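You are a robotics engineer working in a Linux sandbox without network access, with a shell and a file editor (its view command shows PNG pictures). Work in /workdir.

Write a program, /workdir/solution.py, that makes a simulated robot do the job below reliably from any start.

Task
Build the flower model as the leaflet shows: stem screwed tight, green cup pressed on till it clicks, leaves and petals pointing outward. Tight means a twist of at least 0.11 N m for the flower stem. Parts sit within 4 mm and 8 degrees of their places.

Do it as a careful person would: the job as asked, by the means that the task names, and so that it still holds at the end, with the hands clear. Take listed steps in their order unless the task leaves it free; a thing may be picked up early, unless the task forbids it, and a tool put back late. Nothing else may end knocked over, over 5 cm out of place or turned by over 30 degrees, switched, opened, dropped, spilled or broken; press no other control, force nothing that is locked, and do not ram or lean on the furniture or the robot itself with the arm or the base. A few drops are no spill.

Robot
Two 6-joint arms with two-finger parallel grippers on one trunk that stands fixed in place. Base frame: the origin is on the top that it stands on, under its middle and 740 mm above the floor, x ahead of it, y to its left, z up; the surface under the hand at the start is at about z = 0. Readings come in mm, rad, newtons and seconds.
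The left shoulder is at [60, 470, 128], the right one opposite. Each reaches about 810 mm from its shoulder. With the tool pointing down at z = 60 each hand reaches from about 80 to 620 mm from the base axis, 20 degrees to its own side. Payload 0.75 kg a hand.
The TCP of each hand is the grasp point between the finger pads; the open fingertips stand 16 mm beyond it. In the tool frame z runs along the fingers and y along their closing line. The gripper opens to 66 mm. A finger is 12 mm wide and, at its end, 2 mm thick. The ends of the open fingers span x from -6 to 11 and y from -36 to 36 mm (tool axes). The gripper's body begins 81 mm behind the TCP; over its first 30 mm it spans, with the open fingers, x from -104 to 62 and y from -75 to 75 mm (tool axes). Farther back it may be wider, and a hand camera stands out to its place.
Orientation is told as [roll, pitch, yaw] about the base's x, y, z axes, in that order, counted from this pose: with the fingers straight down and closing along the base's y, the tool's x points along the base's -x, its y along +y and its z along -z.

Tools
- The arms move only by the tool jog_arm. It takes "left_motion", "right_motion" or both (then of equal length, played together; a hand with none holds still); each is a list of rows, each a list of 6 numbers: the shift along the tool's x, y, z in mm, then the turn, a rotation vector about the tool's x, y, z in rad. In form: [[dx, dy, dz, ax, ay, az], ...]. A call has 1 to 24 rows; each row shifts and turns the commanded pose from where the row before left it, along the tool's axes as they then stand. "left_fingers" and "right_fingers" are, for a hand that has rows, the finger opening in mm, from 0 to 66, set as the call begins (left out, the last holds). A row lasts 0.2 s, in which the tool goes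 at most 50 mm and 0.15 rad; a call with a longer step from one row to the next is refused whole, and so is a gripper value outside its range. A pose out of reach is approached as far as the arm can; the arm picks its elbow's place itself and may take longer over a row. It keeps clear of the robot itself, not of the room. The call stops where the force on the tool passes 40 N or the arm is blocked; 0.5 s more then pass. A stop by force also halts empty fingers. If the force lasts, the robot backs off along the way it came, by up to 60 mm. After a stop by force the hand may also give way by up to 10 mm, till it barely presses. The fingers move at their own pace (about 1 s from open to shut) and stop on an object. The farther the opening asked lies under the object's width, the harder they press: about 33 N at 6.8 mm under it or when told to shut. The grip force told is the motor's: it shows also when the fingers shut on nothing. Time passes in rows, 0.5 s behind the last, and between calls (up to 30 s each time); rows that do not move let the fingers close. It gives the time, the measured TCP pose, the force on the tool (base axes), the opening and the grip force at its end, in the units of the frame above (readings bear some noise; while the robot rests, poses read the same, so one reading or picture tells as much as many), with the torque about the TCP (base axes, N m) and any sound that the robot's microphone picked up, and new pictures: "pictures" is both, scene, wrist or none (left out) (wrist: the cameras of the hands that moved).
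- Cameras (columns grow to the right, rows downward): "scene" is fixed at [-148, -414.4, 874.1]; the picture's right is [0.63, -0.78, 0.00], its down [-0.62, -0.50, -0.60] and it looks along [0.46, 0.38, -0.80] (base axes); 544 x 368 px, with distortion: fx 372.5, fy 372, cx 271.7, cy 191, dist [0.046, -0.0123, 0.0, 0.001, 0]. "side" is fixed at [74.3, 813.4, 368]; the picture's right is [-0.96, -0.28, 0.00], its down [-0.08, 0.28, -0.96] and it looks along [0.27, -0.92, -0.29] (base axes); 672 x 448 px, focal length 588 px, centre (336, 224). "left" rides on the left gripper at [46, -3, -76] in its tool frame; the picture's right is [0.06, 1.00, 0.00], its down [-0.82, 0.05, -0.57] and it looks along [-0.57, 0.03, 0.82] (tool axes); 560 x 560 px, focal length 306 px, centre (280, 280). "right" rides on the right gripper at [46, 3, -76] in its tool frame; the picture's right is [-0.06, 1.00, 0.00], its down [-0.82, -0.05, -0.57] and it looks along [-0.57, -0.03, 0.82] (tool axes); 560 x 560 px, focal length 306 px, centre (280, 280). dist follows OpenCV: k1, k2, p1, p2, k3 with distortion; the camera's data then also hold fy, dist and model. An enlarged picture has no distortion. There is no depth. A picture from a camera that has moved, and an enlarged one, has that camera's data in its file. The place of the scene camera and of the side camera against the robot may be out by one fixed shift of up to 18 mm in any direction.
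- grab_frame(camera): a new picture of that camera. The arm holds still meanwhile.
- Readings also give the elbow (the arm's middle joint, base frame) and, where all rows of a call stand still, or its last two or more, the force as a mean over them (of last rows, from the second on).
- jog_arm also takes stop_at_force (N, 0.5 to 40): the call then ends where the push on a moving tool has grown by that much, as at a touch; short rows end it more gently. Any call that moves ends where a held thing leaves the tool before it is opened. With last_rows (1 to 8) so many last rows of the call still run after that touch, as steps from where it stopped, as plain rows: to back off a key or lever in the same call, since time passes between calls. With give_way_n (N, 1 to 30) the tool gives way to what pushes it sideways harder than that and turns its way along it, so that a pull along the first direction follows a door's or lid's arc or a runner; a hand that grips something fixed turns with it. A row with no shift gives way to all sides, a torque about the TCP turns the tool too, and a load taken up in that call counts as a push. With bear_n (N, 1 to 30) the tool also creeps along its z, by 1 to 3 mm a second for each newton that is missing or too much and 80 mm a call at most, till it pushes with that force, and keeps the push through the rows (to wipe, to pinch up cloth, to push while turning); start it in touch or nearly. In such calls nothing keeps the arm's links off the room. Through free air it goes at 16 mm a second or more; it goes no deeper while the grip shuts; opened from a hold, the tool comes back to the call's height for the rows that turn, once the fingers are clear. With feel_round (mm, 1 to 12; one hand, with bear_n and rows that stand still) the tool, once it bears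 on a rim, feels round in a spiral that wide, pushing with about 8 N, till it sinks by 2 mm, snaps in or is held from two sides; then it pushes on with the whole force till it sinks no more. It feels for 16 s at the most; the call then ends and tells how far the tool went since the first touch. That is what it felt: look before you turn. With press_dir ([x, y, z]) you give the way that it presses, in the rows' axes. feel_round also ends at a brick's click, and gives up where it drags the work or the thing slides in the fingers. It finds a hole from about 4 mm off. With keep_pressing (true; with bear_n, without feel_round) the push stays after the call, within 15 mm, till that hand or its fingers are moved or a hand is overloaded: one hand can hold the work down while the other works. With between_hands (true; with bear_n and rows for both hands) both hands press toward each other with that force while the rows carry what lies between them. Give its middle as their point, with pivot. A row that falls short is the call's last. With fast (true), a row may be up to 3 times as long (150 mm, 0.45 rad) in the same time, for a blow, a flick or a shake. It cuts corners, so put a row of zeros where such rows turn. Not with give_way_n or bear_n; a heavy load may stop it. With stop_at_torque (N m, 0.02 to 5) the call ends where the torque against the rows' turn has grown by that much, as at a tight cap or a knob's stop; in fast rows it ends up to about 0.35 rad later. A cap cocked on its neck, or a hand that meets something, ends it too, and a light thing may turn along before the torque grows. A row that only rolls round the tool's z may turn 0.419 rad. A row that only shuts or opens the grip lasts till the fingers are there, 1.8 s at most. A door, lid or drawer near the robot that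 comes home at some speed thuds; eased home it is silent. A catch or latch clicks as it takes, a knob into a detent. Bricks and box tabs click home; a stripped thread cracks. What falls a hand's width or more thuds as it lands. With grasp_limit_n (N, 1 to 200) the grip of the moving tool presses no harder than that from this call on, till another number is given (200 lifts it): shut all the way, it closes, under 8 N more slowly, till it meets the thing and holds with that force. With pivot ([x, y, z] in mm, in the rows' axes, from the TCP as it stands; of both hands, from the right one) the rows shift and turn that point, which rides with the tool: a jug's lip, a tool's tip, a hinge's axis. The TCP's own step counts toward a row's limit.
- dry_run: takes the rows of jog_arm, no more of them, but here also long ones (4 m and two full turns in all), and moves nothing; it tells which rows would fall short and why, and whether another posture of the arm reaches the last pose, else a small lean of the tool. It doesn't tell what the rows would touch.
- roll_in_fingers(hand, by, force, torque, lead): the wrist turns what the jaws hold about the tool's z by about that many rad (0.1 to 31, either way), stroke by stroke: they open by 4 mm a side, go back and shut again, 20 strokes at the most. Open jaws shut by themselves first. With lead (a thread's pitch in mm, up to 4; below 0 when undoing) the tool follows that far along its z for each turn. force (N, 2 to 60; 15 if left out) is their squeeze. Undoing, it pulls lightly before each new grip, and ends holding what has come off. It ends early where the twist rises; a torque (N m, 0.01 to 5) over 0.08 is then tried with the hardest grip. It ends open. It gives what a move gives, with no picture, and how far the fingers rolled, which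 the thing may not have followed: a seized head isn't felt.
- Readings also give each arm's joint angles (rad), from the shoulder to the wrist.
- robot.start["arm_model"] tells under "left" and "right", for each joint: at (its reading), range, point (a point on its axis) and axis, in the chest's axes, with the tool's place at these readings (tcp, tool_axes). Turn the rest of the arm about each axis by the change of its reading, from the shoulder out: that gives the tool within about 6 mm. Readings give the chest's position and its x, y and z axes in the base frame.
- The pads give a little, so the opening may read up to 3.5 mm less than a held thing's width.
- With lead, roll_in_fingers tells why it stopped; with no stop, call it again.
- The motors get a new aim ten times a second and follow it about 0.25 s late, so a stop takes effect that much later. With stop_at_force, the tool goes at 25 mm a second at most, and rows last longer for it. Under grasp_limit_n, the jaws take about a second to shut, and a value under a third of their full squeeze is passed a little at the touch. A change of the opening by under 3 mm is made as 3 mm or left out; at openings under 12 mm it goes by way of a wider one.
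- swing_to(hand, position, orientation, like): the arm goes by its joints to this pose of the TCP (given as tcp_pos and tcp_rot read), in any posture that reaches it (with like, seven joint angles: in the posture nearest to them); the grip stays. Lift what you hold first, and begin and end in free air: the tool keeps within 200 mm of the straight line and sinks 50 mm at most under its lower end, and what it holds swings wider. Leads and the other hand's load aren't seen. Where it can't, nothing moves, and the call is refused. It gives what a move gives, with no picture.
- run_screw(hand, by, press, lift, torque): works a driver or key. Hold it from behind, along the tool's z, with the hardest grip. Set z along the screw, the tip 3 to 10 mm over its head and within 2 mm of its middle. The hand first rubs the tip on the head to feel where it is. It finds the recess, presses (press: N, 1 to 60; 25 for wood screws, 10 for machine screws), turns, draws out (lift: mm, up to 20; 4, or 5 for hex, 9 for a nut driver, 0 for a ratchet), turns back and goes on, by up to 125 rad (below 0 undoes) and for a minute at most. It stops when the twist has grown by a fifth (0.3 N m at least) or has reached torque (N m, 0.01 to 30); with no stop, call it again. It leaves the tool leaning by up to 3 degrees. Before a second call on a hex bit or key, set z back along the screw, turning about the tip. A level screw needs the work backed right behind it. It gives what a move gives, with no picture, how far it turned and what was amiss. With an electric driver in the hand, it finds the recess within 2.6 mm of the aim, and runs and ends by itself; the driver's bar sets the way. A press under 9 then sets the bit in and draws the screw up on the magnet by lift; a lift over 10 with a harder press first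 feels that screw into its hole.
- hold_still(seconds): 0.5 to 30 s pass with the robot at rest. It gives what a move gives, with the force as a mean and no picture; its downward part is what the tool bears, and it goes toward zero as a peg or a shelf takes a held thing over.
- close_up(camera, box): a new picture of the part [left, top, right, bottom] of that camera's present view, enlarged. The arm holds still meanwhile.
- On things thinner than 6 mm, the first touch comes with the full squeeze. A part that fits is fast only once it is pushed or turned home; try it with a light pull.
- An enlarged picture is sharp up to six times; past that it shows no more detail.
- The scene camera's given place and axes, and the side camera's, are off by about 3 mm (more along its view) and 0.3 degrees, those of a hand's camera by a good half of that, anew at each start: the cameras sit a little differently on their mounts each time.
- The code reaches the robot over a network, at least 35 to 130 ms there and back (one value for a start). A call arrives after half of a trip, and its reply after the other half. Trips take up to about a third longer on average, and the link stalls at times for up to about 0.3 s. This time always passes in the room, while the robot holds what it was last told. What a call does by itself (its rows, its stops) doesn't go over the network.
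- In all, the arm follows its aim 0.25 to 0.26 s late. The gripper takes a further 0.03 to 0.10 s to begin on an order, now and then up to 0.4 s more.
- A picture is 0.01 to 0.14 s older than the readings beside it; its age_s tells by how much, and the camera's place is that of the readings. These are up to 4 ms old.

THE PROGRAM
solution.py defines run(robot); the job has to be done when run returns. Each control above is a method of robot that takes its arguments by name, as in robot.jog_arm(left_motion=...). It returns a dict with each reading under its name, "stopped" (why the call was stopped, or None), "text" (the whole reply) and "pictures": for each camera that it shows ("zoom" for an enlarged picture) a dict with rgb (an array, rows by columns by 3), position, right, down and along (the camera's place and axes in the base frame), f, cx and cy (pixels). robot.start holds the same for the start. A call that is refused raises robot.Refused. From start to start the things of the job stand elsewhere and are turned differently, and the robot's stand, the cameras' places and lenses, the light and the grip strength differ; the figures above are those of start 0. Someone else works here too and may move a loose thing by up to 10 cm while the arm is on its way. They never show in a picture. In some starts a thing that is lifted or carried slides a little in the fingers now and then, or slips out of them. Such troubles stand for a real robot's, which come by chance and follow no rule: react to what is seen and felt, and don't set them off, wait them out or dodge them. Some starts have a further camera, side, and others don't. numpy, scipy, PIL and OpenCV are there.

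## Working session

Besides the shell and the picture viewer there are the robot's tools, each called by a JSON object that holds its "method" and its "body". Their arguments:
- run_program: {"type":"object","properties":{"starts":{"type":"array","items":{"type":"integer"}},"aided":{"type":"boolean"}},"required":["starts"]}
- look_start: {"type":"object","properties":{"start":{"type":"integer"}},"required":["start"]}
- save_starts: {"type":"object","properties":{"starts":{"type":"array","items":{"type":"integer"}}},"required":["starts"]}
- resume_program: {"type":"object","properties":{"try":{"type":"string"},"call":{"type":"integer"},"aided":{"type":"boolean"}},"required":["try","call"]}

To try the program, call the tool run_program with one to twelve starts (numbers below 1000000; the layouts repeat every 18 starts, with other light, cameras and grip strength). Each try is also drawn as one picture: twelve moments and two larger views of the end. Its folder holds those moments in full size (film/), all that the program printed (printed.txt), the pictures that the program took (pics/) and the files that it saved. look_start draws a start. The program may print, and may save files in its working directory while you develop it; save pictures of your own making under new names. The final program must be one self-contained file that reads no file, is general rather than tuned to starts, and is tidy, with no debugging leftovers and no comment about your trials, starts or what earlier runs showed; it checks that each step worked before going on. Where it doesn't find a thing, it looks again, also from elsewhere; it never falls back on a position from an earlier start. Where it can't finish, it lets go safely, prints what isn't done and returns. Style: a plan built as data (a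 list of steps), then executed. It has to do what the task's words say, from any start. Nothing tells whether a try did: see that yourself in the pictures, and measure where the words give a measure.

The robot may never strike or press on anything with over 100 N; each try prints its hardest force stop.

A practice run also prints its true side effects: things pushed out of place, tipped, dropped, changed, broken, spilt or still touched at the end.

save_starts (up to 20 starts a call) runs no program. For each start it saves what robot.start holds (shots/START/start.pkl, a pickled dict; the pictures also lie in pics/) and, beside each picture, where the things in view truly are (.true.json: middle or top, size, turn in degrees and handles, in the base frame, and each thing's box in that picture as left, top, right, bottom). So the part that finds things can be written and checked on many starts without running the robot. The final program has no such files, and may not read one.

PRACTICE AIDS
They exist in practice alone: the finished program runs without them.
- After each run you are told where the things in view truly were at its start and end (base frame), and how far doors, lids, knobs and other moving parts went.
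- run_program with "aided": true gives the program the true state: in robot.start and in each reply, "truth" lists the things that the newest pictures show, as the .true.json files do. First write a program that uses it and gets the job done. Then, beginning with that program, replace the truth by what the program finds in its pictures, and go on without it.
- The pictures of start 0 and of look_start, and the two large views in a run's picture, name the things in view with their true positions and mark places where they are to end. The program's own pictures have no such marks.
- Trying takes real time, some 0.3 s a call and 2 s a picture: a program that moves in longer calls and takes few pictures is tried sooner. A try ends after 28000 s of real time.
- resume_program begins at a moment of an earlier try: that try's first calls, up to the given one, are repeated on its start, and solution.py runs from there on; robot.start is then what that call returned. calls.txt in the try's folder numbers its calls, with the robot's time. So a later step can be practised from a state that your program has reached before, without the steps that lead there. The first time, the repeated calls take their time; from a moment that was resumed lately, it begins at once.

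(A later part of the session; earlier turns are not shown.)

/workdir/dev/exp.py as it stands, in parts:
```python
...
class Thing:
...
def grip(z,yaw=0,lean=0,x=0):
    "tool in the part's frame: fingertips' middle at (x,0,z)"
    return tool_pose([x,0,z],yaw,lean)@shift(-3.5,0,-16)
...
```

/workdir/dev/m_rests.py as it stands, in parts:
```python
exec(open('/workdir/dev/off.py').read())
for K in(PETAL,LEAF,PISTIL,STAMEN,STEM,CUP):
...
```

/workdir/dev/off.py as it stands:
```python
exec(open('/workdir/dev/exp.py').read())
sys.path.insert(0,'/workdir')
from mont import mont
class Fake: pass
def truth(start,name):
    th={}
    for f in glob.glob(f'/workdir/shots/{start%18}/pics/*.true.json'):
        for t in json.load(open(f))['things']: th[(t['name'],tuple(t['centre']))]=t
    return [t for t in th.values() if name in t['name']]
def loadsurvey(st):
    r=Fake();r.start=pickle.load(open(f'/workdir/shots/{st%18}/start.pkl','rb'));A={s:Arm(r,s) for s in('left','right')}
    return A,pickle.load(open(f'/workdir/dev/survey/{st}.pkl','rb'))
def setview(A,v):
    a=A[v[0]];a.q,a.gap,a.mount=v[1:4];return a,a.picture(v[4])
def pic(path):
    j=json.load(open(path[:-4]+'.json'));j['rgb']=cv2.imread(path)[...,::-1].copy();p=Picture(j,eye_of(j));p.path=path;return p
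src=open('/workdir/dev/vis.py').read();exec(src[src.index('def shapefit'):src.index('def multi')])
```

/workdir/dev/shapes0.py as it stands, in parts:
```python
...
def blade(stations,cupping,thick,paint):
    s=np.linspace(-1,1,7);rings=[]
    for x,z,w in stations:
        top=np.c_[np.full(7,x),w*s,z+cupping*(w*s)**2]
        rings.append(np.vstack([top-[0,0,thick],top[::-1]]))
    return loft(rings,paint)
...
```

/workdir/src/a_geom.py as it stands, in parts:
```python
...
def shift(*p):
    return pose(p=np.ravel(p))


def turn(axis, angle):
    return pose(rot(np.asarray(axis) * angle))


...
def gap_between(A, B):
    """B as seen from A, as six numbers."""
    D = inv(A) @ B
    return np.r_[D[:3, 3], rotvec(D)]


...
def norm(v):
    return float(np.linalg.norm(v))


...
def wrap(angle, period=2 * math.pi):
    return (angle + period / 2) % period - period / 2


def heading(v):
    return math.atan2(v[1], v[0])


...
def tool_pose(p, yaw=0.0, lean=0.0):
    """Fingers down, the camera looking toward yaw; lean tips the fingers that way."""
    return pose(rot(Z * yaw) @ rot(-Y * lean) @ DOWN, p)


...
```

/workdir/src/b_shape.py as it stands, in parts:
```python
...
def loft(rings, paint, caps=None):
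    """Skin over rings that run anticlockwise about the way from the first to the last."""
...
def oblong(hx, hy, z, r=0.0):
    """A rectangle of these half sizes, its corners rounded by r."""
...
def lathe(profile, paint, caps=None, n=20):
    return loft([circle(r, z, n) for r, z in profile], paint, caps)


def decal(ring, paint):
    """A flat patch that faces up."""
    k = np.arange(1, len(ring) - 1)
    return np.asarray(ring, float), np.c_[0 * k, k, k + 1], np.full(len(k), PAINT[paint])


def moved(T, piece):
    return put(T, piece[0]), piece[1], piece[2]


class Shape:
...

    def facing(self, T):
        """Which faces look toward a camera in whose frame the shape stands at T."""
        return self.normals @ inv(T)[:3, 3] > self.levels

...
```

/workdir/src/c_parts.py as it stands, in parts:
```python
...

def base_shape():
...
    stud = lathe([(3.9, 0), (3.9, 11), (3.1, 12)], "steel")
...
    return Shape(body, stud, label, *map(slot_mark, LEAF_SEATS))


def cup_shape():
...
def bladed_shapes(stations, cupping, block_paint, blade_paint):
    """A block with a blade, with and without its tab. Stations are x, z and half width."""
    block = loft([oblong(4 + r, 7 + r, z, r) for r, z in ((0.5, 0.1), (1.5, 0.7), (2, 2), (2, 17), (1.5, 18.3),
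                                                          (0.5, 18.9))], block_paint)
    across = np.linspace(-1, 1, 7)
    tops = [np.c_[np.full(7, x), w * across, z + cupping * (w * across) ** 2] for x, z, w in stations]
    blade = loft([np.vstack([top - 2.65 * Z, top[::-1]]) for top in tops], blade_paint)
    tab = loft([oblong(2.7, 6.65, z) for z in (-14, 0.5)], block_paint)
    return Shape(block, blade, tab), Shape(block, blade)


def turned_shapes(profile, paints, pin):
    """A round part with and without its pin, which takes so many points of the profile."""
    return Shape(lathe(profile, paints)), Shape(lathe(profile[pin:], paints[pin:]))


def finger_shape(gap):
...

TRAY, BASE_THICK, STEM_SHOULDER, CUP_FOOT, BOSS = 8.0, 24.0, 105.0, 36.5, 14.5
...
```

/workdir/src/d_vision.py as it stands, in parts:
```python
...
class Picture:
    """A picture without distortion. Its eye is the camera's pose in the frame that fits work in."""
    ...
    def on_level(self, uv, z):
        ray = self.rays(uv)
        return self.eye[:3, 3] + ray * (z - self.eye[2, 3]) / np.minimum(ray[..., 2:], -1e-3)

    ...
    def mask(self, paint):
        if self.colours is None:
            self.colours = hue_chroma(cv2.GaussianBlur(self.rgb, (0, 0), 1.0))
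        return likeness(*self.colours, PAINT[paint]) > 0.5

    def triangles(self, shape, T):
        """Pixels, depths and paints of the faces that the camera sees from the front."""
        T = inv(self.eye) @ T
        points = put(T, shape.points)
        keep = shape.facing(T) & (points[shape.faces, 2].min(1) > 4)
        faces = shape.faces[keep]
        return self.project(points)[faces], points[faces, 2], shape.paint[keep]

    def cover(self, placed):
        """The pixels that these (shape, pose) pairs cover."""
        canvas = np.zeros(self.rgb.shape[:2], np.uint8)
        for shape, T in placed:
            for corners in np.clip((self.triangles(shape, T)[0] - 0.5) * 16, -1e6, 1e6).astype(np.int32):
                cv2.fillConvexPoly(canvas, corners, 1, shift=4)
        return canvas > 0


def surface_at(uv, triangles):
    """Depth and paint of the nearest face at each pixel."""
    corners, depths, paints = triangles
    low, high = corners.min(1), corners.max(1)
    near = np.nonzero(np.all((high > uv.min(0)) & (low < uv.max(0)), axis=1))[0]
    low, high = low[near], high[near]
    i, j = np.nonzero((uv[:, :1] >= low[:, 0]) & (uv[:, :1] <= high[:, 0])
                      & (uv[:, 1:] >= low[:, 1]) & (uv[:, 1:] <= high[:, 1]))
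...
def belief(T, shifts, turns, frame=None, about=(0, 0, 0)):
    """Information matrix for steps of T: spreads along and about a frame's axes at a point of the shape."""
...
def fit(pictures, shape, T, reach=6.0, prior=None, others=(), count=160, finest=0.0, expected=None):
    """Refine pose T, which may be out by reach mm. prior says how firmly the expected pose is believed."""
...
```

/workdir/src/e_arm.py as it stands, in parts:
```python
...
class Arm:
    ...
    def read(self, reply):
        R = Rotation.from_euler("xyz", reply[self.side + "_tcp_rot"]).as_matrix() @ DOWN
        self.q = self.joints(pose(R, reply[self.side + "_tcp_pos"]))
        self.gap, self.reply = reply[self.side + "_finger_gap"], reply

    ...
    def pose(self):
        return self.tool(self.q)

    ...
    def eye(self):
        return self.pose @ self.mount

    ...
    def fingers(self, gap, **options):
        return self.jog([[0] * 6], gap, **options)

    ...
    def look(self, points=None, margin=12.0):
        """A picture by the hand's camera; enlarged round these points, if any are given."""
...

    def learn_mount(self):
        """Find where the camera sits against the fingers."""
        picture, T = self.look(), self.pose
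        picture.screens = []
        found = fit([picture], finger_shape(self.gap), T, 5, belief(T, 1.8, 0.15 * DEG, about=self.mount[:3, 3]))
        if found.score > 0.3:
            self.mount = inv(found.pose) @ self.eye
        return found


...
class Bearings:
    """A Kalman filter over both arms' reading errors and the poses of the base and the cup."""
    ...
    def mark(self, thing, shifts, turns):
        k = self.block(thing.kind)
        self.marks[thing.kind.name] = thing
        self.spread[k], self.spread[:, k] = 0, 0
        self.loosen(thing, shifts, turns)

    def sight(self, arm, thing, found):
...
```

```bash
cd /workdir; python - <<'E'
s=open('src/c_parts.py').read()
i=s.index('TRAY, BASE_THICK')
head=s[:i]
head=head.replace('''def base_shape():
    body = lathe([(65, -BASE_THICK), (65.7, -3), (65.1, -0.8), (63.5, 0)], "slate", n=48)
    stud = lathe([(3.9, 0), (3.9, 11), (3.1, 12)], "steel")
    label = moved(shift(47, 0, 0), decal(oblong(6.05, 26.05, 0.1), "label"))
    return Shape(body, stud, label, *map(slot_mark, LEAF_SEATS))
''','''def base_shapes():
    body = lathe([(65, -BASE_THICK), (65.7, -3), (65.1, -0.8), (63.5, 0)], "slate", n=48)
    stud = lathe([(3.9, 0), (3.9, 11), (3.1, 12)], "steel")
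    label = moved(shift(47, 0, 0), decal(oblong(6.05, 26.05, 0.1), "label"))
    return Shape(body, stud, label, *map(slot_mark, LEAF_SEATS)), Shape(label)


def tray_shape():
    holders = [(x, y, 17, 12) for x, y in ((-85, 356), (0, 356), (85, 356), (-45, 236), (45, 236), (50, -265.5),
                                           (115, -265.5))] + [(-28, -291, 14, 14), (-93, -250, 11, 100.5)]
    return Shape(decal(oblong(*TRAY_HALF, 0), "felt"),
                 loft([oblong(*(TRAY_HALF + 5), z) for z in (-TRAY_TOP, -0.1)], "blank"),
                 *(moved(shift(x, y, 0), loft([oblong(hx, hy, z) for z in (0, 15)], "wood"))
                   for x, y, hx, hy in holders))
''')
head=head.replace('''    return Shape(block, blade, tab), Shape(block, blade)
''','''    bare = Shape(block, blade)
    return Shape(block, blade, tab), bare, bare
''').replace('''    """A block with a blade, with and without its tab. Stations are x, z and half width."""''','''    """A block with a tab and a blade. Stations are x, z and half width.""" '''.rstrip())
head=head.replace('''def turned_shapes(profile, paints, pin):
    """A round part with and without its pin, which takes so many points of the profile."""
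    return Shape(lathe(profile, paints)), Shape(lathe(profile[pin:], paints[pin:]))
''','''def turned_shapes(profile, paints, *firsts):
    """A round part: whole, and from each of these points of its profile on."""
    return [Shape(lathe(profile[k:], paints[k:])) for k in (0, *firsts)]
''')
tail='''def grip(z, yaw=0.0, lean=0.0, x=0.0):
    """The tool's pose in a part's frame, with the middle of the fingertips at (x, 0, z). Angles are degrees."""
    return tool_pose([x, 0, z], yaw * DEG, lean * DEG) @ shift(-TIPS)


def blade_grips(outward):
    """On the block's sides, the camera behind the block or over the blade, the hand leaning toward the blade."""
    return [Grip(grip(5 + 0.15 * max(out - 10, 0), yaw, out if yaw else -out, -0.1 * max(out - 5, 0)), 14.0,
                 0.6 * bool(yaw) + (out / 30) ** 2) for yaw in (0, 180) for out in outward]


def round_grips(z, width, leans, cost=0.0, yaws=(0,)):
    return [Grip(grip(z, yaw, lean), width, cost + (lean / 35) ** 2 + 0.3 * (lean < 0))
            for lean in leans for yaw in yaws]


class Kind:
    """bare: the shape without what a seat hides. patch: the piece that has the telling paint.
    depth: how far it sinks into or onto its seat. period: the turn about z after which it is the same, or 0.
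    rests: roll and pitch (degrees) in which it may be found, and how high its lowest point is then."""

    def __init__(self, name, count, shapes, paint, depth, period, rests, grips=()):
        self.name, self.count, self.paint, self.depth, self.period = name, count, paint, depth, period
        self.shape, self.bare, self.patch = shapes
        self.rests, self.grips = rests, grips
        self.spins = [turn(Z, a * DEG) for a in range(0, 360, period or 15)]
        self.cloud = self.shape.cloud(5.0)


Grip = namedtuple("Grip", "tool width cost")
TIPS = np.array([3.5, 0, 16])
TRAY_HALF = np.array([149.5, 375])
TRAY_TOP, BASE_THICK, STEM_SHOULDER, CUP_FOOT, BOSS = 8.0, 24.0, 105.0, 36.5, 14.5
LEAF_SEATS = [turn(Z, a * DEG) @ shift(40, 0, 0) for a in (70, -70)]
PETAL_SEATS = [turn(Z, 72 * k * DEG) @ shift(51, 0, 0) for k in range(5)]
STAMEN_SEATS = [turn(Z, (72 * k + 36) * DEG) @ shift(34, 0, 0) for k in range(5)]

TRAY = Kind("tray", 1, [tray_shape()] * 3, "felt", 0, 360, ())
BOARD = Kind("leaflet", 1, [Shape(moved(turn(Y, -60 * DEG) @ shift(153, 0, 0), decal(oblong(153, 212, 0), "paper")))] * 3,
             "paper", 0, 360, ())
BASE = Kind("base", 1, [base_shapes()[k] for k in (0, 0, 1)], "label", 0, 360, [(0, 0, 0)])
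CUP = Kind("cup", 1, [cup_shape()] * 3, "green", 12, 72, [(0, 0, 0), (0, 22, 0)],
           round_grips(1.5, 28, (0, 10, 20, 30), yaws=range(0, 72, 12)))
STEM = Kind("stem", 1, turned_shapes([(13, 0), (13, 21), (9.5, 41.5), (9, STEM_SHOULDER), (5, STEM_SHOULDER + 0.01),
                                      (5, 116), (4, 117)], ["green"] * 6, 0, 0), "green", 12, 0,
            [(0, 0, 0), (0, 92, 0)], round_grips(65, 18.5, (0, 15, 30, 45, 55)))
LEAF = Kind("leaf", 2, bladed_shapes(
    [(5.4, 13.2, 8.2), (12.5, 18.2, 10.4), (19.6, 23.0, 14.1), (27.6, 28.0, 18.4), (36.4, 33.2, 21.7),
     (45.3, 38.0, 22.3), (54.2, 42.2, 21.2), (63.1, 45.8, 18.8), (71.9, 49.0, 15.2), (80.8, 51.8, 10.3),
     (87.9, 53.8, 5.5), (94.1, 55.3, 0.8)], 0.0055, "green", "green"), "green", 14, 360,
    [(0, 3, 1), (0, 36, 0), (45, 30, 0), (-45, 30, 0), (180, -24, 0), (84, -15, 0), (-84, -15, 0)],
    blade_grips((3, 8, 14, 20, 25)))
PETAL = Kind("petal", 5, bladed_shapes(
    [(5.5, 13.0, 7.8), (13.5, 16.7, 10.5), (21.6, 20.0, 15.0), (29.6, 23.1, 20.1), (37.6, 25.9, 24.9),
     (45.7, 28.4, 28.7), (53.7, 30.7, 30.8), (61.8, 32.9, 30.8), (68.2, 34.5, 28.9), (73.8, 35.8, 25.6),
     (78.7, 36.8, 21.0), (82.7, 37.6, 14.7), (85.1, 38.1, 7.8), (85.9, 38.3, 2.3)], 0.0075, "magenta", "pink"),
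    "pink", 14, 360,
    [(0, 3, 1), (0, 28, 0), (40, 22, 0), (-40, 22, 0), (180, -18, 0), (84, -20, 0), (-84, -20, 0)],
    blade_grips((-40, -30, -20, -10, 0, 10, 18)))
PISTIL = Kind("pistil", 1, turned_shapes(
    [(4, -14), (5, -13), (5, 0), (9, 0.01), (12.5, 5), (13, 14), (9, 23), (4, 29), (4, 48), (8, 52), (8, 61),
     (4, 64)], ["lime"] * 11, 3, 0), "lime", 14, 0, [(0, 0, 0), (0, 96, 0)],
    round_grips(7, 26, (0, 15, 30, 40, 50, 58, -15, -30, -40, -50)))
STAMEN = Kind("stamen", 5, turned_shapes(
    [(2, -11), (3, -10), (3, 0), (5.5, 0.01), (5.5, 2.5), (3, 2.51), (3, 36.3), (7, 40.9), (7, 55.3), (3.3, 59.7)],
    ["cream"] * 6 + ["yellow"] * 3, 3, 6), "yellow", 11, 0, [(0, 0, 1), (0, 89, 0)],
    round_grips(44, 14, (0, 10, 20, 30, 40, 50, -15, -30, -45)))
'''
open('src/c_parts.py','w').write(head+tail)

s=open('src/b_shape.py').read()
s=s.replace('''    def facing(self, T):''','''    def cloud(self, spacing):
        """Points all over the surface, about this far apart."""
        spots = []
        for a, b, c in self.points[self.faces]:
            n = int(max(norm(b - a), norm(c - a), norm(c - b)) / spacing) + 1
            i, j = np.triu_indices(n + 1)
            spots.append(a + np.outer(i / n, b - a) + np.outer(1 - j / n, c - a))
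        spots = np.vstack(spots)
        return spots[np.unique(np.round(spots / spacing), axis=0, return_index=True)[1]]

    def facing(self, T):''')
open('src/b_shape.py','w').write(s)

s=open('src/d_vision.py').read()
s=s.replace('''    def cover(self, placed):
        """The pixels that these (shape, pose) pairs cover."""
        canvas = np.zeros(self.rgb.shape[:2], np.uint8)
        for shape, T in placed:
            for corners in np.clip((self.triangles(shape, T)[0] - 0.5) * 16, -1e6, 1e6).astype(np.int32):
                cv2.fillConvexPoly(canvas, corners, 1, shift=4)
        return canvas > 0
''','''    def cover(self, placed):
        """The pixels that these (shape, pose) pairs cover."""
        return filled([corners for item in placed for corners in self.triangles(*item)[0]], self.rgb.shape[:2])


def filled(triangles, size):
    canvas = np.zeros(size, np.uint8)
    for corners in np.clip((np.array(triangles) - 0.5) * 16, -1e6, 1e6).astype(np.int32):
        cv2.fillConvexPoly(canvas, corners, 1, shift=4)
    return canvas > 0


def grown(mask, by):
    side = 2 * max(int(round(by)), 1) + 1
    return cv2.dilate(mask.astype(np.uint8), cv2.getStructuringElement(cv2.MORPH_ELLIPSE, (side, side))) > 0
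''')
open('src/d_vision.py','w').write(s)

s=open('src/e_arm.py').read()
s=s.replace('''    def learn_mount(self):
        """Find where the camera sits against the fingers."""
        picture, T = self.look(), self.pose
        picture.screens = []
        found = fit([picture], finger_shape(self.gap), T, 5, belief(T, 1.8, 0.15 * DEG, about=self.mount[:3, 3]))
        if found.score > 0.3:
            self.mount = inv(found.pose) @ self.eye
        return found
''','''    def learn_camera(self, data):
        """The grey fingers show the camera's colour cast, and where it sits against them."""
        picture, T = self.picture(data), self.pose
        pixels = picture.rgb[~grown(~picture.cover(picture.screens), 12)]
        low, high = np.percentile(pixels.mean(1), [25, 70])
        grey = pixels[(pixels.mean(1) >= low) & (pixels.mean(1) <= high)].mean(0)
        self.gains = self.gains * np.clip(grey.mean() / grey * [0.985, 0.99, 1.025], 0.8, 1.25)
        picture = Picture(data, self.eye, self.gains)
        found = fit([picture], finger_shape(self.gap), T, 5, belief(T, 1.8, 0.15 * DEG, about=self.mount[:3, 3]))
        if found.score > 0.3:
            self.mount = inv(found.pose) @ self.eye
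''')
open('src/e_arm.py','w').write(s)
E
cat > src/f_find.py <<'E'


# ----------------------------------------------------------------------------
# Finding things: blobs of a paint are matched with silhouettes, and the best matches are fitted.
# ----------------------------------------------------------------------------
def resting_poses(kind, floor):
    """Poses over the origin, each with a flag that tells whether the thing stands upright in it."""
    for roll, pitch, height in kind.rests:
        upright = roll == 0 and pitch < 10
        period = kind.period if upright else 360
        for yaw in np.arange(0, period or 1, 15 if period != 72 else 9):
            T = turn(Z, yaw * DEG) @ turn(Y, pitch * DEG) @ turn(X, roll * DEG)
            yield shift(0, 0, floor + height - put(T, kind.shape.points)[:, 2].min()) @ T, upright


def matches(picture, evidence, centre, area, kind, floor):
    """Poses in which the kind's patch would explain the blob at centre, with a score for each."""
    depth = put(inv(picture.eye), picture.on_level(centre, floor + 25))[2]
    zoom = min(30 / kind.patch.radius, 1.5) * depth / picture.f
    side, border = 80, 25
    corner = centre - (side / 2 + border) / zoom
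    crop = cv2.warpAffine(evidence, np.c_[np.eye(2) * zoom, (0.5 - corner) * zoom - 0.5], (side + 2 * border,) * 2,
                          borderValue=0.5)
    found = []
    for T, upright in resting_poses(kind, floor):
        middle = put(T, kind.patch.middle)
        start = picture.on_level(centre, middle[2])
        inside = filled((picture.triangles(kind.patch, shift(start - middle) @ T)[0] - centre) * zoom + side / 2,
                        (side, side))
        if not 0.3 < area * zoom ** 2 / (inside.sum() + 1) < 15:
            continue
        ring = grown(inside, 4) & ~grown(inside, 1)
        template = (inside / max(inside.sum(), 1) - 0.6 * ring / max(ring.sum(), 1)).astype(np.float32)
        _, score, _, place = cv2.minMaxLoc(cv2.matchTemplate(crop, template, cv2.TM_CCORR))
        spot = picture.on_level(centre + (np.array(place) - border) / zoom, middle[2])
        found.append((score + 0.03 * upright, kind, shift(spot - middle) @ T, upright))
    return found


def identify(picture, candidates, others, sure):
    """The best fit among these matches, as a kind and a fit."""
    best, tried = None, []
    candidates = sorted(candidates, key=lambda match: -match[0])
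    for score, kind, T, upright in candidates:
        if score < max(0.42, candidates[0][0] - 0.22) or len(tried) == 14 or best and best[1].score > 0.85:
            break
        if any(kind is other and norm(gap_between(T, U)[3:]) < 20 * DEG for other, U in tried):
            continue
        tried.append((kind, T))
        tilt = math.hypot(0.03 if upright else 0.25, 0 if sure else 0.05)
        prior = belief(T, (12, 12, 5 if sure else 15), (tilt, tilt, 0.3), np.eye(4), kind.patch.middle)
        found = fit([picture], kind.bare if upright and kind is not PISTIL else kind.shape, T, 7, prior, others, 100)
        if found.seen >= 25 and (best is None or found.score > best[1].score):
            best = kind, found
    return best if best and best[1].score > 0.5 else None


def discover(picture, kinds, known, floor, sure=True):
    """Things of these kinds in the picture, apart from the known (shape, pose) pairs.
    floor gives the height of what lies under a point. sure: the camera's place is well known."""
    known, found = list(known), []
    for paint in dict.fromkeys(kind.paint for kind in kinds):
        painted, given_up = picture.mask(paint), np.zeros(picture.rgb.shape[:2], bool)
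        painted = ~grown(~grown(painted, picture.f / 300), picture.f / 300)
        fresh = True
        while fresh:
            fresh = False
            hidden = grown(picture.cover(picture.screens + known), picture.f / 100)
            evidence = np.where(hidden, 0.5, painted).astype(np.float32)
            count, labels, stats, centres = cv2.connectedComponentsWithStats((painted & ~hidden & ~given_up).astype(np.uint8))
            for k in 1 + np.argsort(-stats[1:, cv2.CC_STAT_AREA]):
                area, centre = stats[k, cv2.CC_STAT_AREA], centres[k] + 0.5
                place = picture.on_level(centre, 30)
                far = put(inv(picture.eye), place)[2]
                if not (-120 < place[0] < 680 and abs(place[1]) < 680 and norm(place - picture.eye[:3, 3]) < 640
                        and area * (far / picture.f) ** 2 > 60):
                    continue
                best = identify(picture, [match for kind in kinds if kind.paint == paint
                                          for match in matches(picture, evidence, centre, area, kind, floor(place))],
                                known, sure)
                if best:
                    found.append(best)
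                    known.append((best[0].shape, best[1].pose))
                    fresh = len(found) < 20
                    break
                given_up |= labels == k
    return found
E
cat > dev/t_find.py <<'E'
exec(open('/workdir/dev/off.py').read())
MID={'petal':[40,0,13],'leaf':[44,0,20.5],'stamen':[0,0,24.5],'pistil':[0,0,25],'stem':[0,0,58.5],'cup':[0,0,-11],'base':[0,0,-6]}
def err(st,kind,T):
    p=put(T,MID[kind.name]);t=min(truth(st,kind.name),key=lambda t:norm(p-t['centre']))
    return f"{kind.name} d{(p-t['centre']).round(0)} tilt {math.degrees(math.acos(min(1,T[2,2]))):.0f}/{t['tilt']}"+(f" yaw {wrap(heading(T[:3,0])/DEG-t['yaw'],360):.0f}" if kind in(PETAL,LEAF) else '')
for st in map(int,sys.argv[1:]):
    A,V=loadsurvey(st);B=Bearings(list(A.values()));marks={};t0=time.time()
    for v in(V[2],V[7]): a,P=setview(A,v);a.learn_camera(v[4])
    for v in V:
        a,P=setview(A,v)
        for kind,f in discover(P,[BASE,CUP],[],lambda p:8,False):
            print('  ',st,v[0],'%.2f'%f.score,f.seen,err(st,kind,f.pose))
            if f.score<0.65: continue
            if kind not in marks:
                T=shift(*f.pose[:2,3],32 if kind is BASE else 44.5)@turn(Z,heading(f.pose[:3,0]));marks[kind]=Thing(kind,T);B.mark(marks[kind],[40,40,.3],[.003,.003,.1])
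            th=marks[kind];f=f._replace(pose=f.pose@turn(Z,-round(heading((inv(th.pose)@f.pose)[:3,0])/kind.period/DEG)*kind.period*DEG))
            B.sight(a,th,f);a,P=setview(A,v)
    print(st,[err(st,k,t.pose) for k,t in marks.items()],'%.1fs'%(time.time()-t0));t0=time.time()
    known=[(k.shape,t.pose) for k,t in marks.items()];ims=[]
    for k in(2,7,3,8,0,5,1,6,4,9):
        a,P=setview(A,V[k])
        for kind,f in discover(P,[STEM,LEAF,PETAL,PISTIL,STAMEN],known,lambda p:5):
            print('    ',k,'%.2f'%f.score,f.seen,err(st,kind,f.pose));known.append((kind.shape,f.pose))
    print('%.1fs'%(time.time()-t0),len(known))
E
python dev/t_find.py 3 7
```

```text
   3 left 0.91 180 base d[ 18. -14.   9.] tilt 2/0
   3 left 0.97 182 base d[ 18. -12.   3.] tilt 2/0
   3 right 0.97 196 cup d[-36.  24.  15.] tilt 4/0
   3 right 0.67 193 base d[ 4. 11.  3.] tilt 1/0
   3 right 0.72 190 base d[ 12. -10.  -1.] tilt 1/0
   3 right 0.94 199 cup d[28. -4. -2.] tilt 1/0
   3 right 0.94 161 cup d[15.  9. -2.] tilt 1/0
   3 right 0.94 197 cup d[ 8.  5. -1.] tilt 0/0
3 ['base d[4. 2. 0.] tilt 0/0', 'cup d[17.  2. -1.] tilt 0/0'] 3.6s
     2 0.93 146 petal d[ 2.  1. -3.] tilt 26/26 yaw -1
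     2 1.00 98 petal d[1. 6. 3.] tilt 26/26 yaw -0
     2 0.92 64 petal d[25. 10.  7.] tilt 41/26 yaw -101
     2 0.93 114 petal d[2. 3. 0.] tilt 4/3 yaw 1
     2 1.00 86 petal d[-2.  2.  3.] tilt 45/46 yaw 1
     7 0.99 138 leaf d[ 7.  2. -4.] tilt 4/3 yaw -1
     7 0.96 108 leaf d[ 8.  2. -3.] tilt 4/3 yaw -1
     7 0.95 78 stem d[ 5.  2. -4.] tilt 1/0
     7 1.00 53 pistil d[3. 1. 3.] tilt 0/0
     7 0.81 26 stamen d[ 5.  1. -5.] tilt 1/0
     7 1.00 35 stamen d[  6.   3. -10.] tilt 3/0
     8 0.56 72 leaf d[120. 209. -12.] tilt 82/3 yaw -43
     8 0.81 50 stamen d[ 6.  1. -6.] tilt 1/0
     8 0.88 50 stamen d[ 7.  1. -5.] tilt 1/0
     1 0.60 55 petal d[  0. -22.  27.] tilt 96/26 yaw -166
     9 0.80 38 stamen d[ 7. -1. -4.] tilt 2/0
6.6s 18
   7 left 0.83 200 base d[ 2.  6. -2.] tilt 1/0
   7 left 0.70 140 base d[-1. 16. 15.] tilt 5/0
   7 left 0.97 198 cup d[17.  8. -3.] tilt 0/0
   7 right 0.96 159 base d[ -7.  -9. -13.] tilt 2/0
   7 right 0.96 196 cup d[  2.  -7. -11.] tilt 1/0
   7 right 0.65 192 base d[-1. 20. 19.] tilt 2/0
   7 right 0.76 187 base d[ 1. 20. 21.] tilt 2/0
   7 right 0.95 189 cup d[ 8. 21. 12.] tilt 3/0
   7 right 0.88 178 cup d[ 4. -6. -2.] tilt 2/0
   7 right 0.98 196 cup d[ -3. -27. -14.] tilt 2/0
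7 ['base d[12.  2.  0.] tilt 0/0', 'cup d[ 4. -9. -1.] tilt 0/0'] 3.9s
     2 0.80 40 stem d[149.  80. -51.] tilt 100/0
     2 1.00 67 stem d[23.  7. -5.] tilt 0/0
     2 0.63 37 leaf d[ 41.  31. -12.] tilt 85/3 yaw 165
     2 0.76 28 leaf d[ 33. 138. -14.] tilt 82/3 yaw 156
     2 0.93 170 petal d[ 8.  5. -2.] tilt 4/3 yaw 1
     2 1.00 82 petal d[10.  1.  0.] tilt 26/26 yaw 1
     2 0.91 139 petal d[12.  4. -3.] tilt 3/3 yaw 2
     2 0.88 123 petal d[ 6.  9. -1.] tilt 31/29 yaw -0
     2 0.93 123 petal d[12.  6. -4.] tilt 4/3 yaw 2
     7 0.89 144 leaf d[  2. -15. -24.] tilt 14/3 yaw 5
     7 0.94 91 leaf d[-10. -14.  -4.] tilt 4/3 yaw -5
     7 0.89 73 stem d[-2. -6. -5.] tilt 2/0
     7 1.00 36 stamen d[-2. -4. -9.] tilt 1/0
     7 0.68 40 stamen d[-1. -4. -5.] tilt 1/0
     8 0.99 82 pistil d[-10.   5.   5.] tilt 98/96
     8 0.81 47 stamen d[-7.  0. -8.] tilt 2/0
     8 0.87 43 stamen d[-7. -0. -3.] tilt 2/0
     5 1.00 73 leaf d[-1.  1. -3.] tilt 4/3 yaw -3
     5 0.90 28 leaf d[-29. 216. -28.] tilt 56/3 yaw -119
     5 0.70 25 stamen d[-12. -16. -33.] tilt 86/0
     5 0.53 37 stamen d[  2.  49. -32.] tilt 91/0
     9 0.80 39 stamen d[ -2. -11.  -5.] tilt 2/0
9.6s 24
```

```bash
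cd /workdir; ls; wc -l src/* dev/*.py; cat src/a_geom.py src/b_shape.py
```

```text
dev
mont.py
pics
runs
shots
solution.py
src
start0
v
   97 src/a_geom.py
  113 src/b_shape.py
  132 src/c_parts.py
  242 src/d_vision.py
  245 src/e_arm.py
   87 src/f_find.py
   30 dev/cupm.py
   27 dev/env.py
   91 dev/exp.py
   16 dev/lg.py
   12 dev/m_base.py
   20 dev/m_base2.py
   11 dev/m_col.py
   18 dev/m_cov.py
   17 dev/m_cup.py
   14 dev/m_err.py
   17 dev/m_err2.py
   44 dev/m_fing.py
    8 dev/m_fr.py
   21 dev/m_k.py
   14 dev/m_k2.py
   27 dev/m_lag.py
   11 dev/m_lay.py
   11 dev/m_leaflet.py
   18 dev/m_petal.py
   37 dev/m_rest.py
   22 dev/m_rest2.py
   13 dev/m_rests.py
   29 dev/m_tray.py
   18 dev/m_tray2.py
   17 dev/off.py
   52 dev/shapes0.py
   24 dev/t_find.py
   63 dev/vis.py
   97 dev/xlib.py
 1715 total
import math
from collections import namedtuple

import cv2
import numpy as np
from scipy.optimize import least_squares
from scipy.spatial import ConvexHull
from scipy.spatial.transform import Rotation

# ----------------------------------------------------------------------------
# Geometry. Poses are 4 x 4 matrices, lengths are mm, angles are rad.
# ----------------------------------------------------------------------------
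DEG = math.pi / 180
X, Y, Z = np.eye(3)
DOWN = np.diag([-1.0, 1.0, -1.0])


def rot(vector):
    return cv2.Rodrigues(np.asarray(vector, float))[0]


def rotvec(R):
    return Rotation.from_matrix(R[:3, :3]).as_rotvec()


def pose(R=np.eye(3), p=(0, 0, 0)):
    T = np.eye(4)
    T[:3, :3], T[:3, 3] = R, p
    return T


def shift(*p):
    return pose(p=np.ravel(p))


def turn(axis, angle):
    return pose(rot(np.asarray(axis) * angle))


def inv(T):
    return pose(T[:3, :3].T, -T[:3, :3].T @ T[:3, 3])


def put(T, points):
    return np.asarray(points, float) @ T[:3, :3].T + T[:3, 3]


def step_of(d):
    """The pose that six numbers (shift, rotation vector) stand for."""
    return pose(rot(d[3:]), d[:3])


def gap_between(A, B):
    """B as seen from A, as six numbers."""
    D = inv(A) @ B
    return np.r_[D[:3, 3], rotvec(D)]


def blend(A, B, share):
    return A @ step_of(gap_between(A, B) * share)


def norm(v):
    return float(np.linalg.norm(v))


def unit(v):
    return np.asarray(v, float) / max(norm(v), 1e-9)


def wrap(angle, period=2 * math.pi):
    return (angle + period / 2) % period - period / 2


def heading(v):
    return math.atan2(v[1], v[0])


def angle_between(a, b):
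    return math.atan2(norm(np.cross(a, b)), float(np.dot(a, b)))


def swing(a, b):
    """The smallest rotation that takes direction a to direction b."""
    axis = np.cross(a, b)
    if norm(axis) < 1e-9:
        axis = np.cross(a, X if abs(unit(a)[0]) < 0.9 else Y)
    return rot(unit(axis) * angle_between(a, b))


def tool_pose(p, yaw=0.0, lean=0.0):
    """Fingers down, the camera looking toward yaw; lean tips the fingers that way."""
    return pose(rot(Z * yaw) @ rot(-Y * lean) @ DOWN, p)


def ramp(x, low, high):
    return np.clip((x - low) / (high - low), 0, 1)


# ----------------------------------------------------------------------------
# Shapes: triangle meshes whose faces carry a paint.
# ----------------------------------------------------------------------------
# hue and its half width (degrees), least and most chroma, shade (0 black .. 9 bright)
Paint = namedtuple("Paint", "hue width least most shade")
PAINTS = {
    "air": None,
    "pink": Paint(-8, 30, 0.16, 9, 7),
    "magenta": Paint(-2, 30, 0.25, 9, 4),
    "green": Paint(150, 27, 0.16, 9, 5),
    "green side": Paint(150, 27, 0.16, 9, 3),
    "lime": Paint(115, 22, 0.2, 9, 7),
    "lime side": Paint(115, 24, 0.2, 9, 4),
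    "yellow": Paint(70, 16, 0.72, 9, 7),
    "cream": Paint(85, 45, 0.04, 0.42, 6),
    "label": Paint(82, 25, 0.2, 0.8, 8),
    "wood": Paint(58, 25, 0.18, 0.9, 6),
    "felt": Paint(0, 999, -1, 0.3, 3),
    "paper": Paint(0, 999, -1, 0.25, 8),
    "steel": Paint(0, 999, -1, 0.3, 8),
    "slate": Paint(0, 999, -1, 0.3, 2),
    "finger": Paint(0, 999, -1, 0.3, 1),
    "hole": Paint(0, 999, -1, 9, 0),
    "blank": None,
}
PAINT = {name: k for k, name in enumerate(PAINTS)}


def loft(rings, paint, caps=None):
    """Skin over rings that run anticlockwise about the way from the first to the last."""
    rings = np.asarray(rings, float)
    m, n = rings.shape[:2]
    bands = [paint] * (m - 1) if isinstance(paint, str) else list(paint)
    first, last = caps or (bands[0], bands[-1])
    a = np.arange(n)
    b = (a + 1) % n
    faces, paints = [], []
    for k, band in enumerate(bands):
        lo, hi = k * n, (k + 1) * n
        faces += [np.c_[lo + a, lo + b, hi + b], np.c_[lo + a, hi + b, hi + a]]
        paints += [band] * (2 * n)
    top = (m - 1) * n
    faces += [np.c_[b, a, np.full(n, m * n)], np.c_[top + a, top + b, np.full(n, m * n + 1)]]
    paints += [first] * n + [last] * n
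    points = np.vstack([rings.reshape(-1, 3), rings[0].mean(0), rings[-1].mean(0)])
    return points, np.vstack(faces), np.array([PAINT[name] for name in paints])


def circle(r, z, n=20, at=(0, 0)):
    a = np.arange(n) * 2 * math.pi / n
    return np.c_[at[0] + r * np.cos(a), at[1] + r * np.sin(a), np.full(n, z)]


def oblong(hx, hy, z, r=0.0):
    """A rectangle of these half sizes, its corners rounded by r."""
    points = []
    for k, (sx, sy) in enumerate(((1, 1), (-1, 1), (-1, -1), (1, -1))):
        for a in (np.array([0, 30, 60, 90]) + 90 * k) * DEG if r else [0]:
            points.append([sx * (hx - r) + r * math.cos(a), sy * (hy - r) + r * math.sin(a), z])
    return np.array(points)


def lathe(profile, paint, caps=None, n=20):
    return loft([circle(r, z, n) for r, z in profile], paint, caps)


def decal(ring, paint):
    """A flat patch that faces up."""
    k = np.arange(1, len(ring) - 1)
    return np.asarray(ring, float), np.c_[0 * k, k, k + 1], np.full(len(k), PAINT[paint])


def moved(T, piece):
    return put(T, piece[0]), piece[1], piece[2]


class Shape:
    def __init__(self, *pieces):
        starts = np.cumsum([0] + [len(p[0]) for p in pieces])
        self.points = np.vstack([p[0] for p in pieces])
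        self.faces = np.vstack([p[1] + s for p, s in zip(pieces, starts)])
        self.paint = np.concatenate([p[2] for p in pieces])
        corner = self.points[self.faces]
        self.normals = np.cross(corner[:, 1] - corner[:, 0], corner[:, 2] - corner[:, 0])
        self.levels = np.einsum("ij,ij->i", self.normals, corner[:, 0])
        self.edges = np.stack([self.faces, np.roll(self.faces, -1, 1)], 2).reshape(-1, 2)
        self.owner = np.repeat(np.arange(len(self.faces)), 3)
        owners = {tuple(e): f for e, f in zip(self.edges.tolist(), self.owner)}
        self.other = np.array([owners.get((b, a), -1) for a, b in self.edges.tolist()])
        self.middle = (self.points.min(0) + self.points.max(0)) / 2
        self.radius = np.linalg.norm(self.points - self.middle, axis=1).max()

    def cloud(self, spacing):
        """Points all over the surface, about this far apart."""
        spots = []
        for a, b, c in self.points[self.faces]:
            n = int(max(norm(b - a), norm(c - a), norm(c - b)) / spacing) + 1
            i, j = np.triu_indices(n + 1)
            spots.append(a + np.outer(i / n, b - a) + np.outer(1 - j / n, c - a))
        spots = np.vstack(spots)
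        return spots[np.unique(np.round(spots / spacing), axis=0, return_index=True)[1]]

    def facing(self, T):
        """Which faces look toward a camera in whose frame the shape stands at T."""
        return self.normals @ inv(T)[:3, 3] > self.levels

    def outline_edges(self, T):
        front = self.facing(T)
        shown = front[self.owner] & (self.paint[self.owner] != PAINT["blank"])
        rim = (self.other < 0) | ~front[self.other]
        return self.edges[shown & (rim | (self.paint[self.owner] < self.paint[self.other]))]
```

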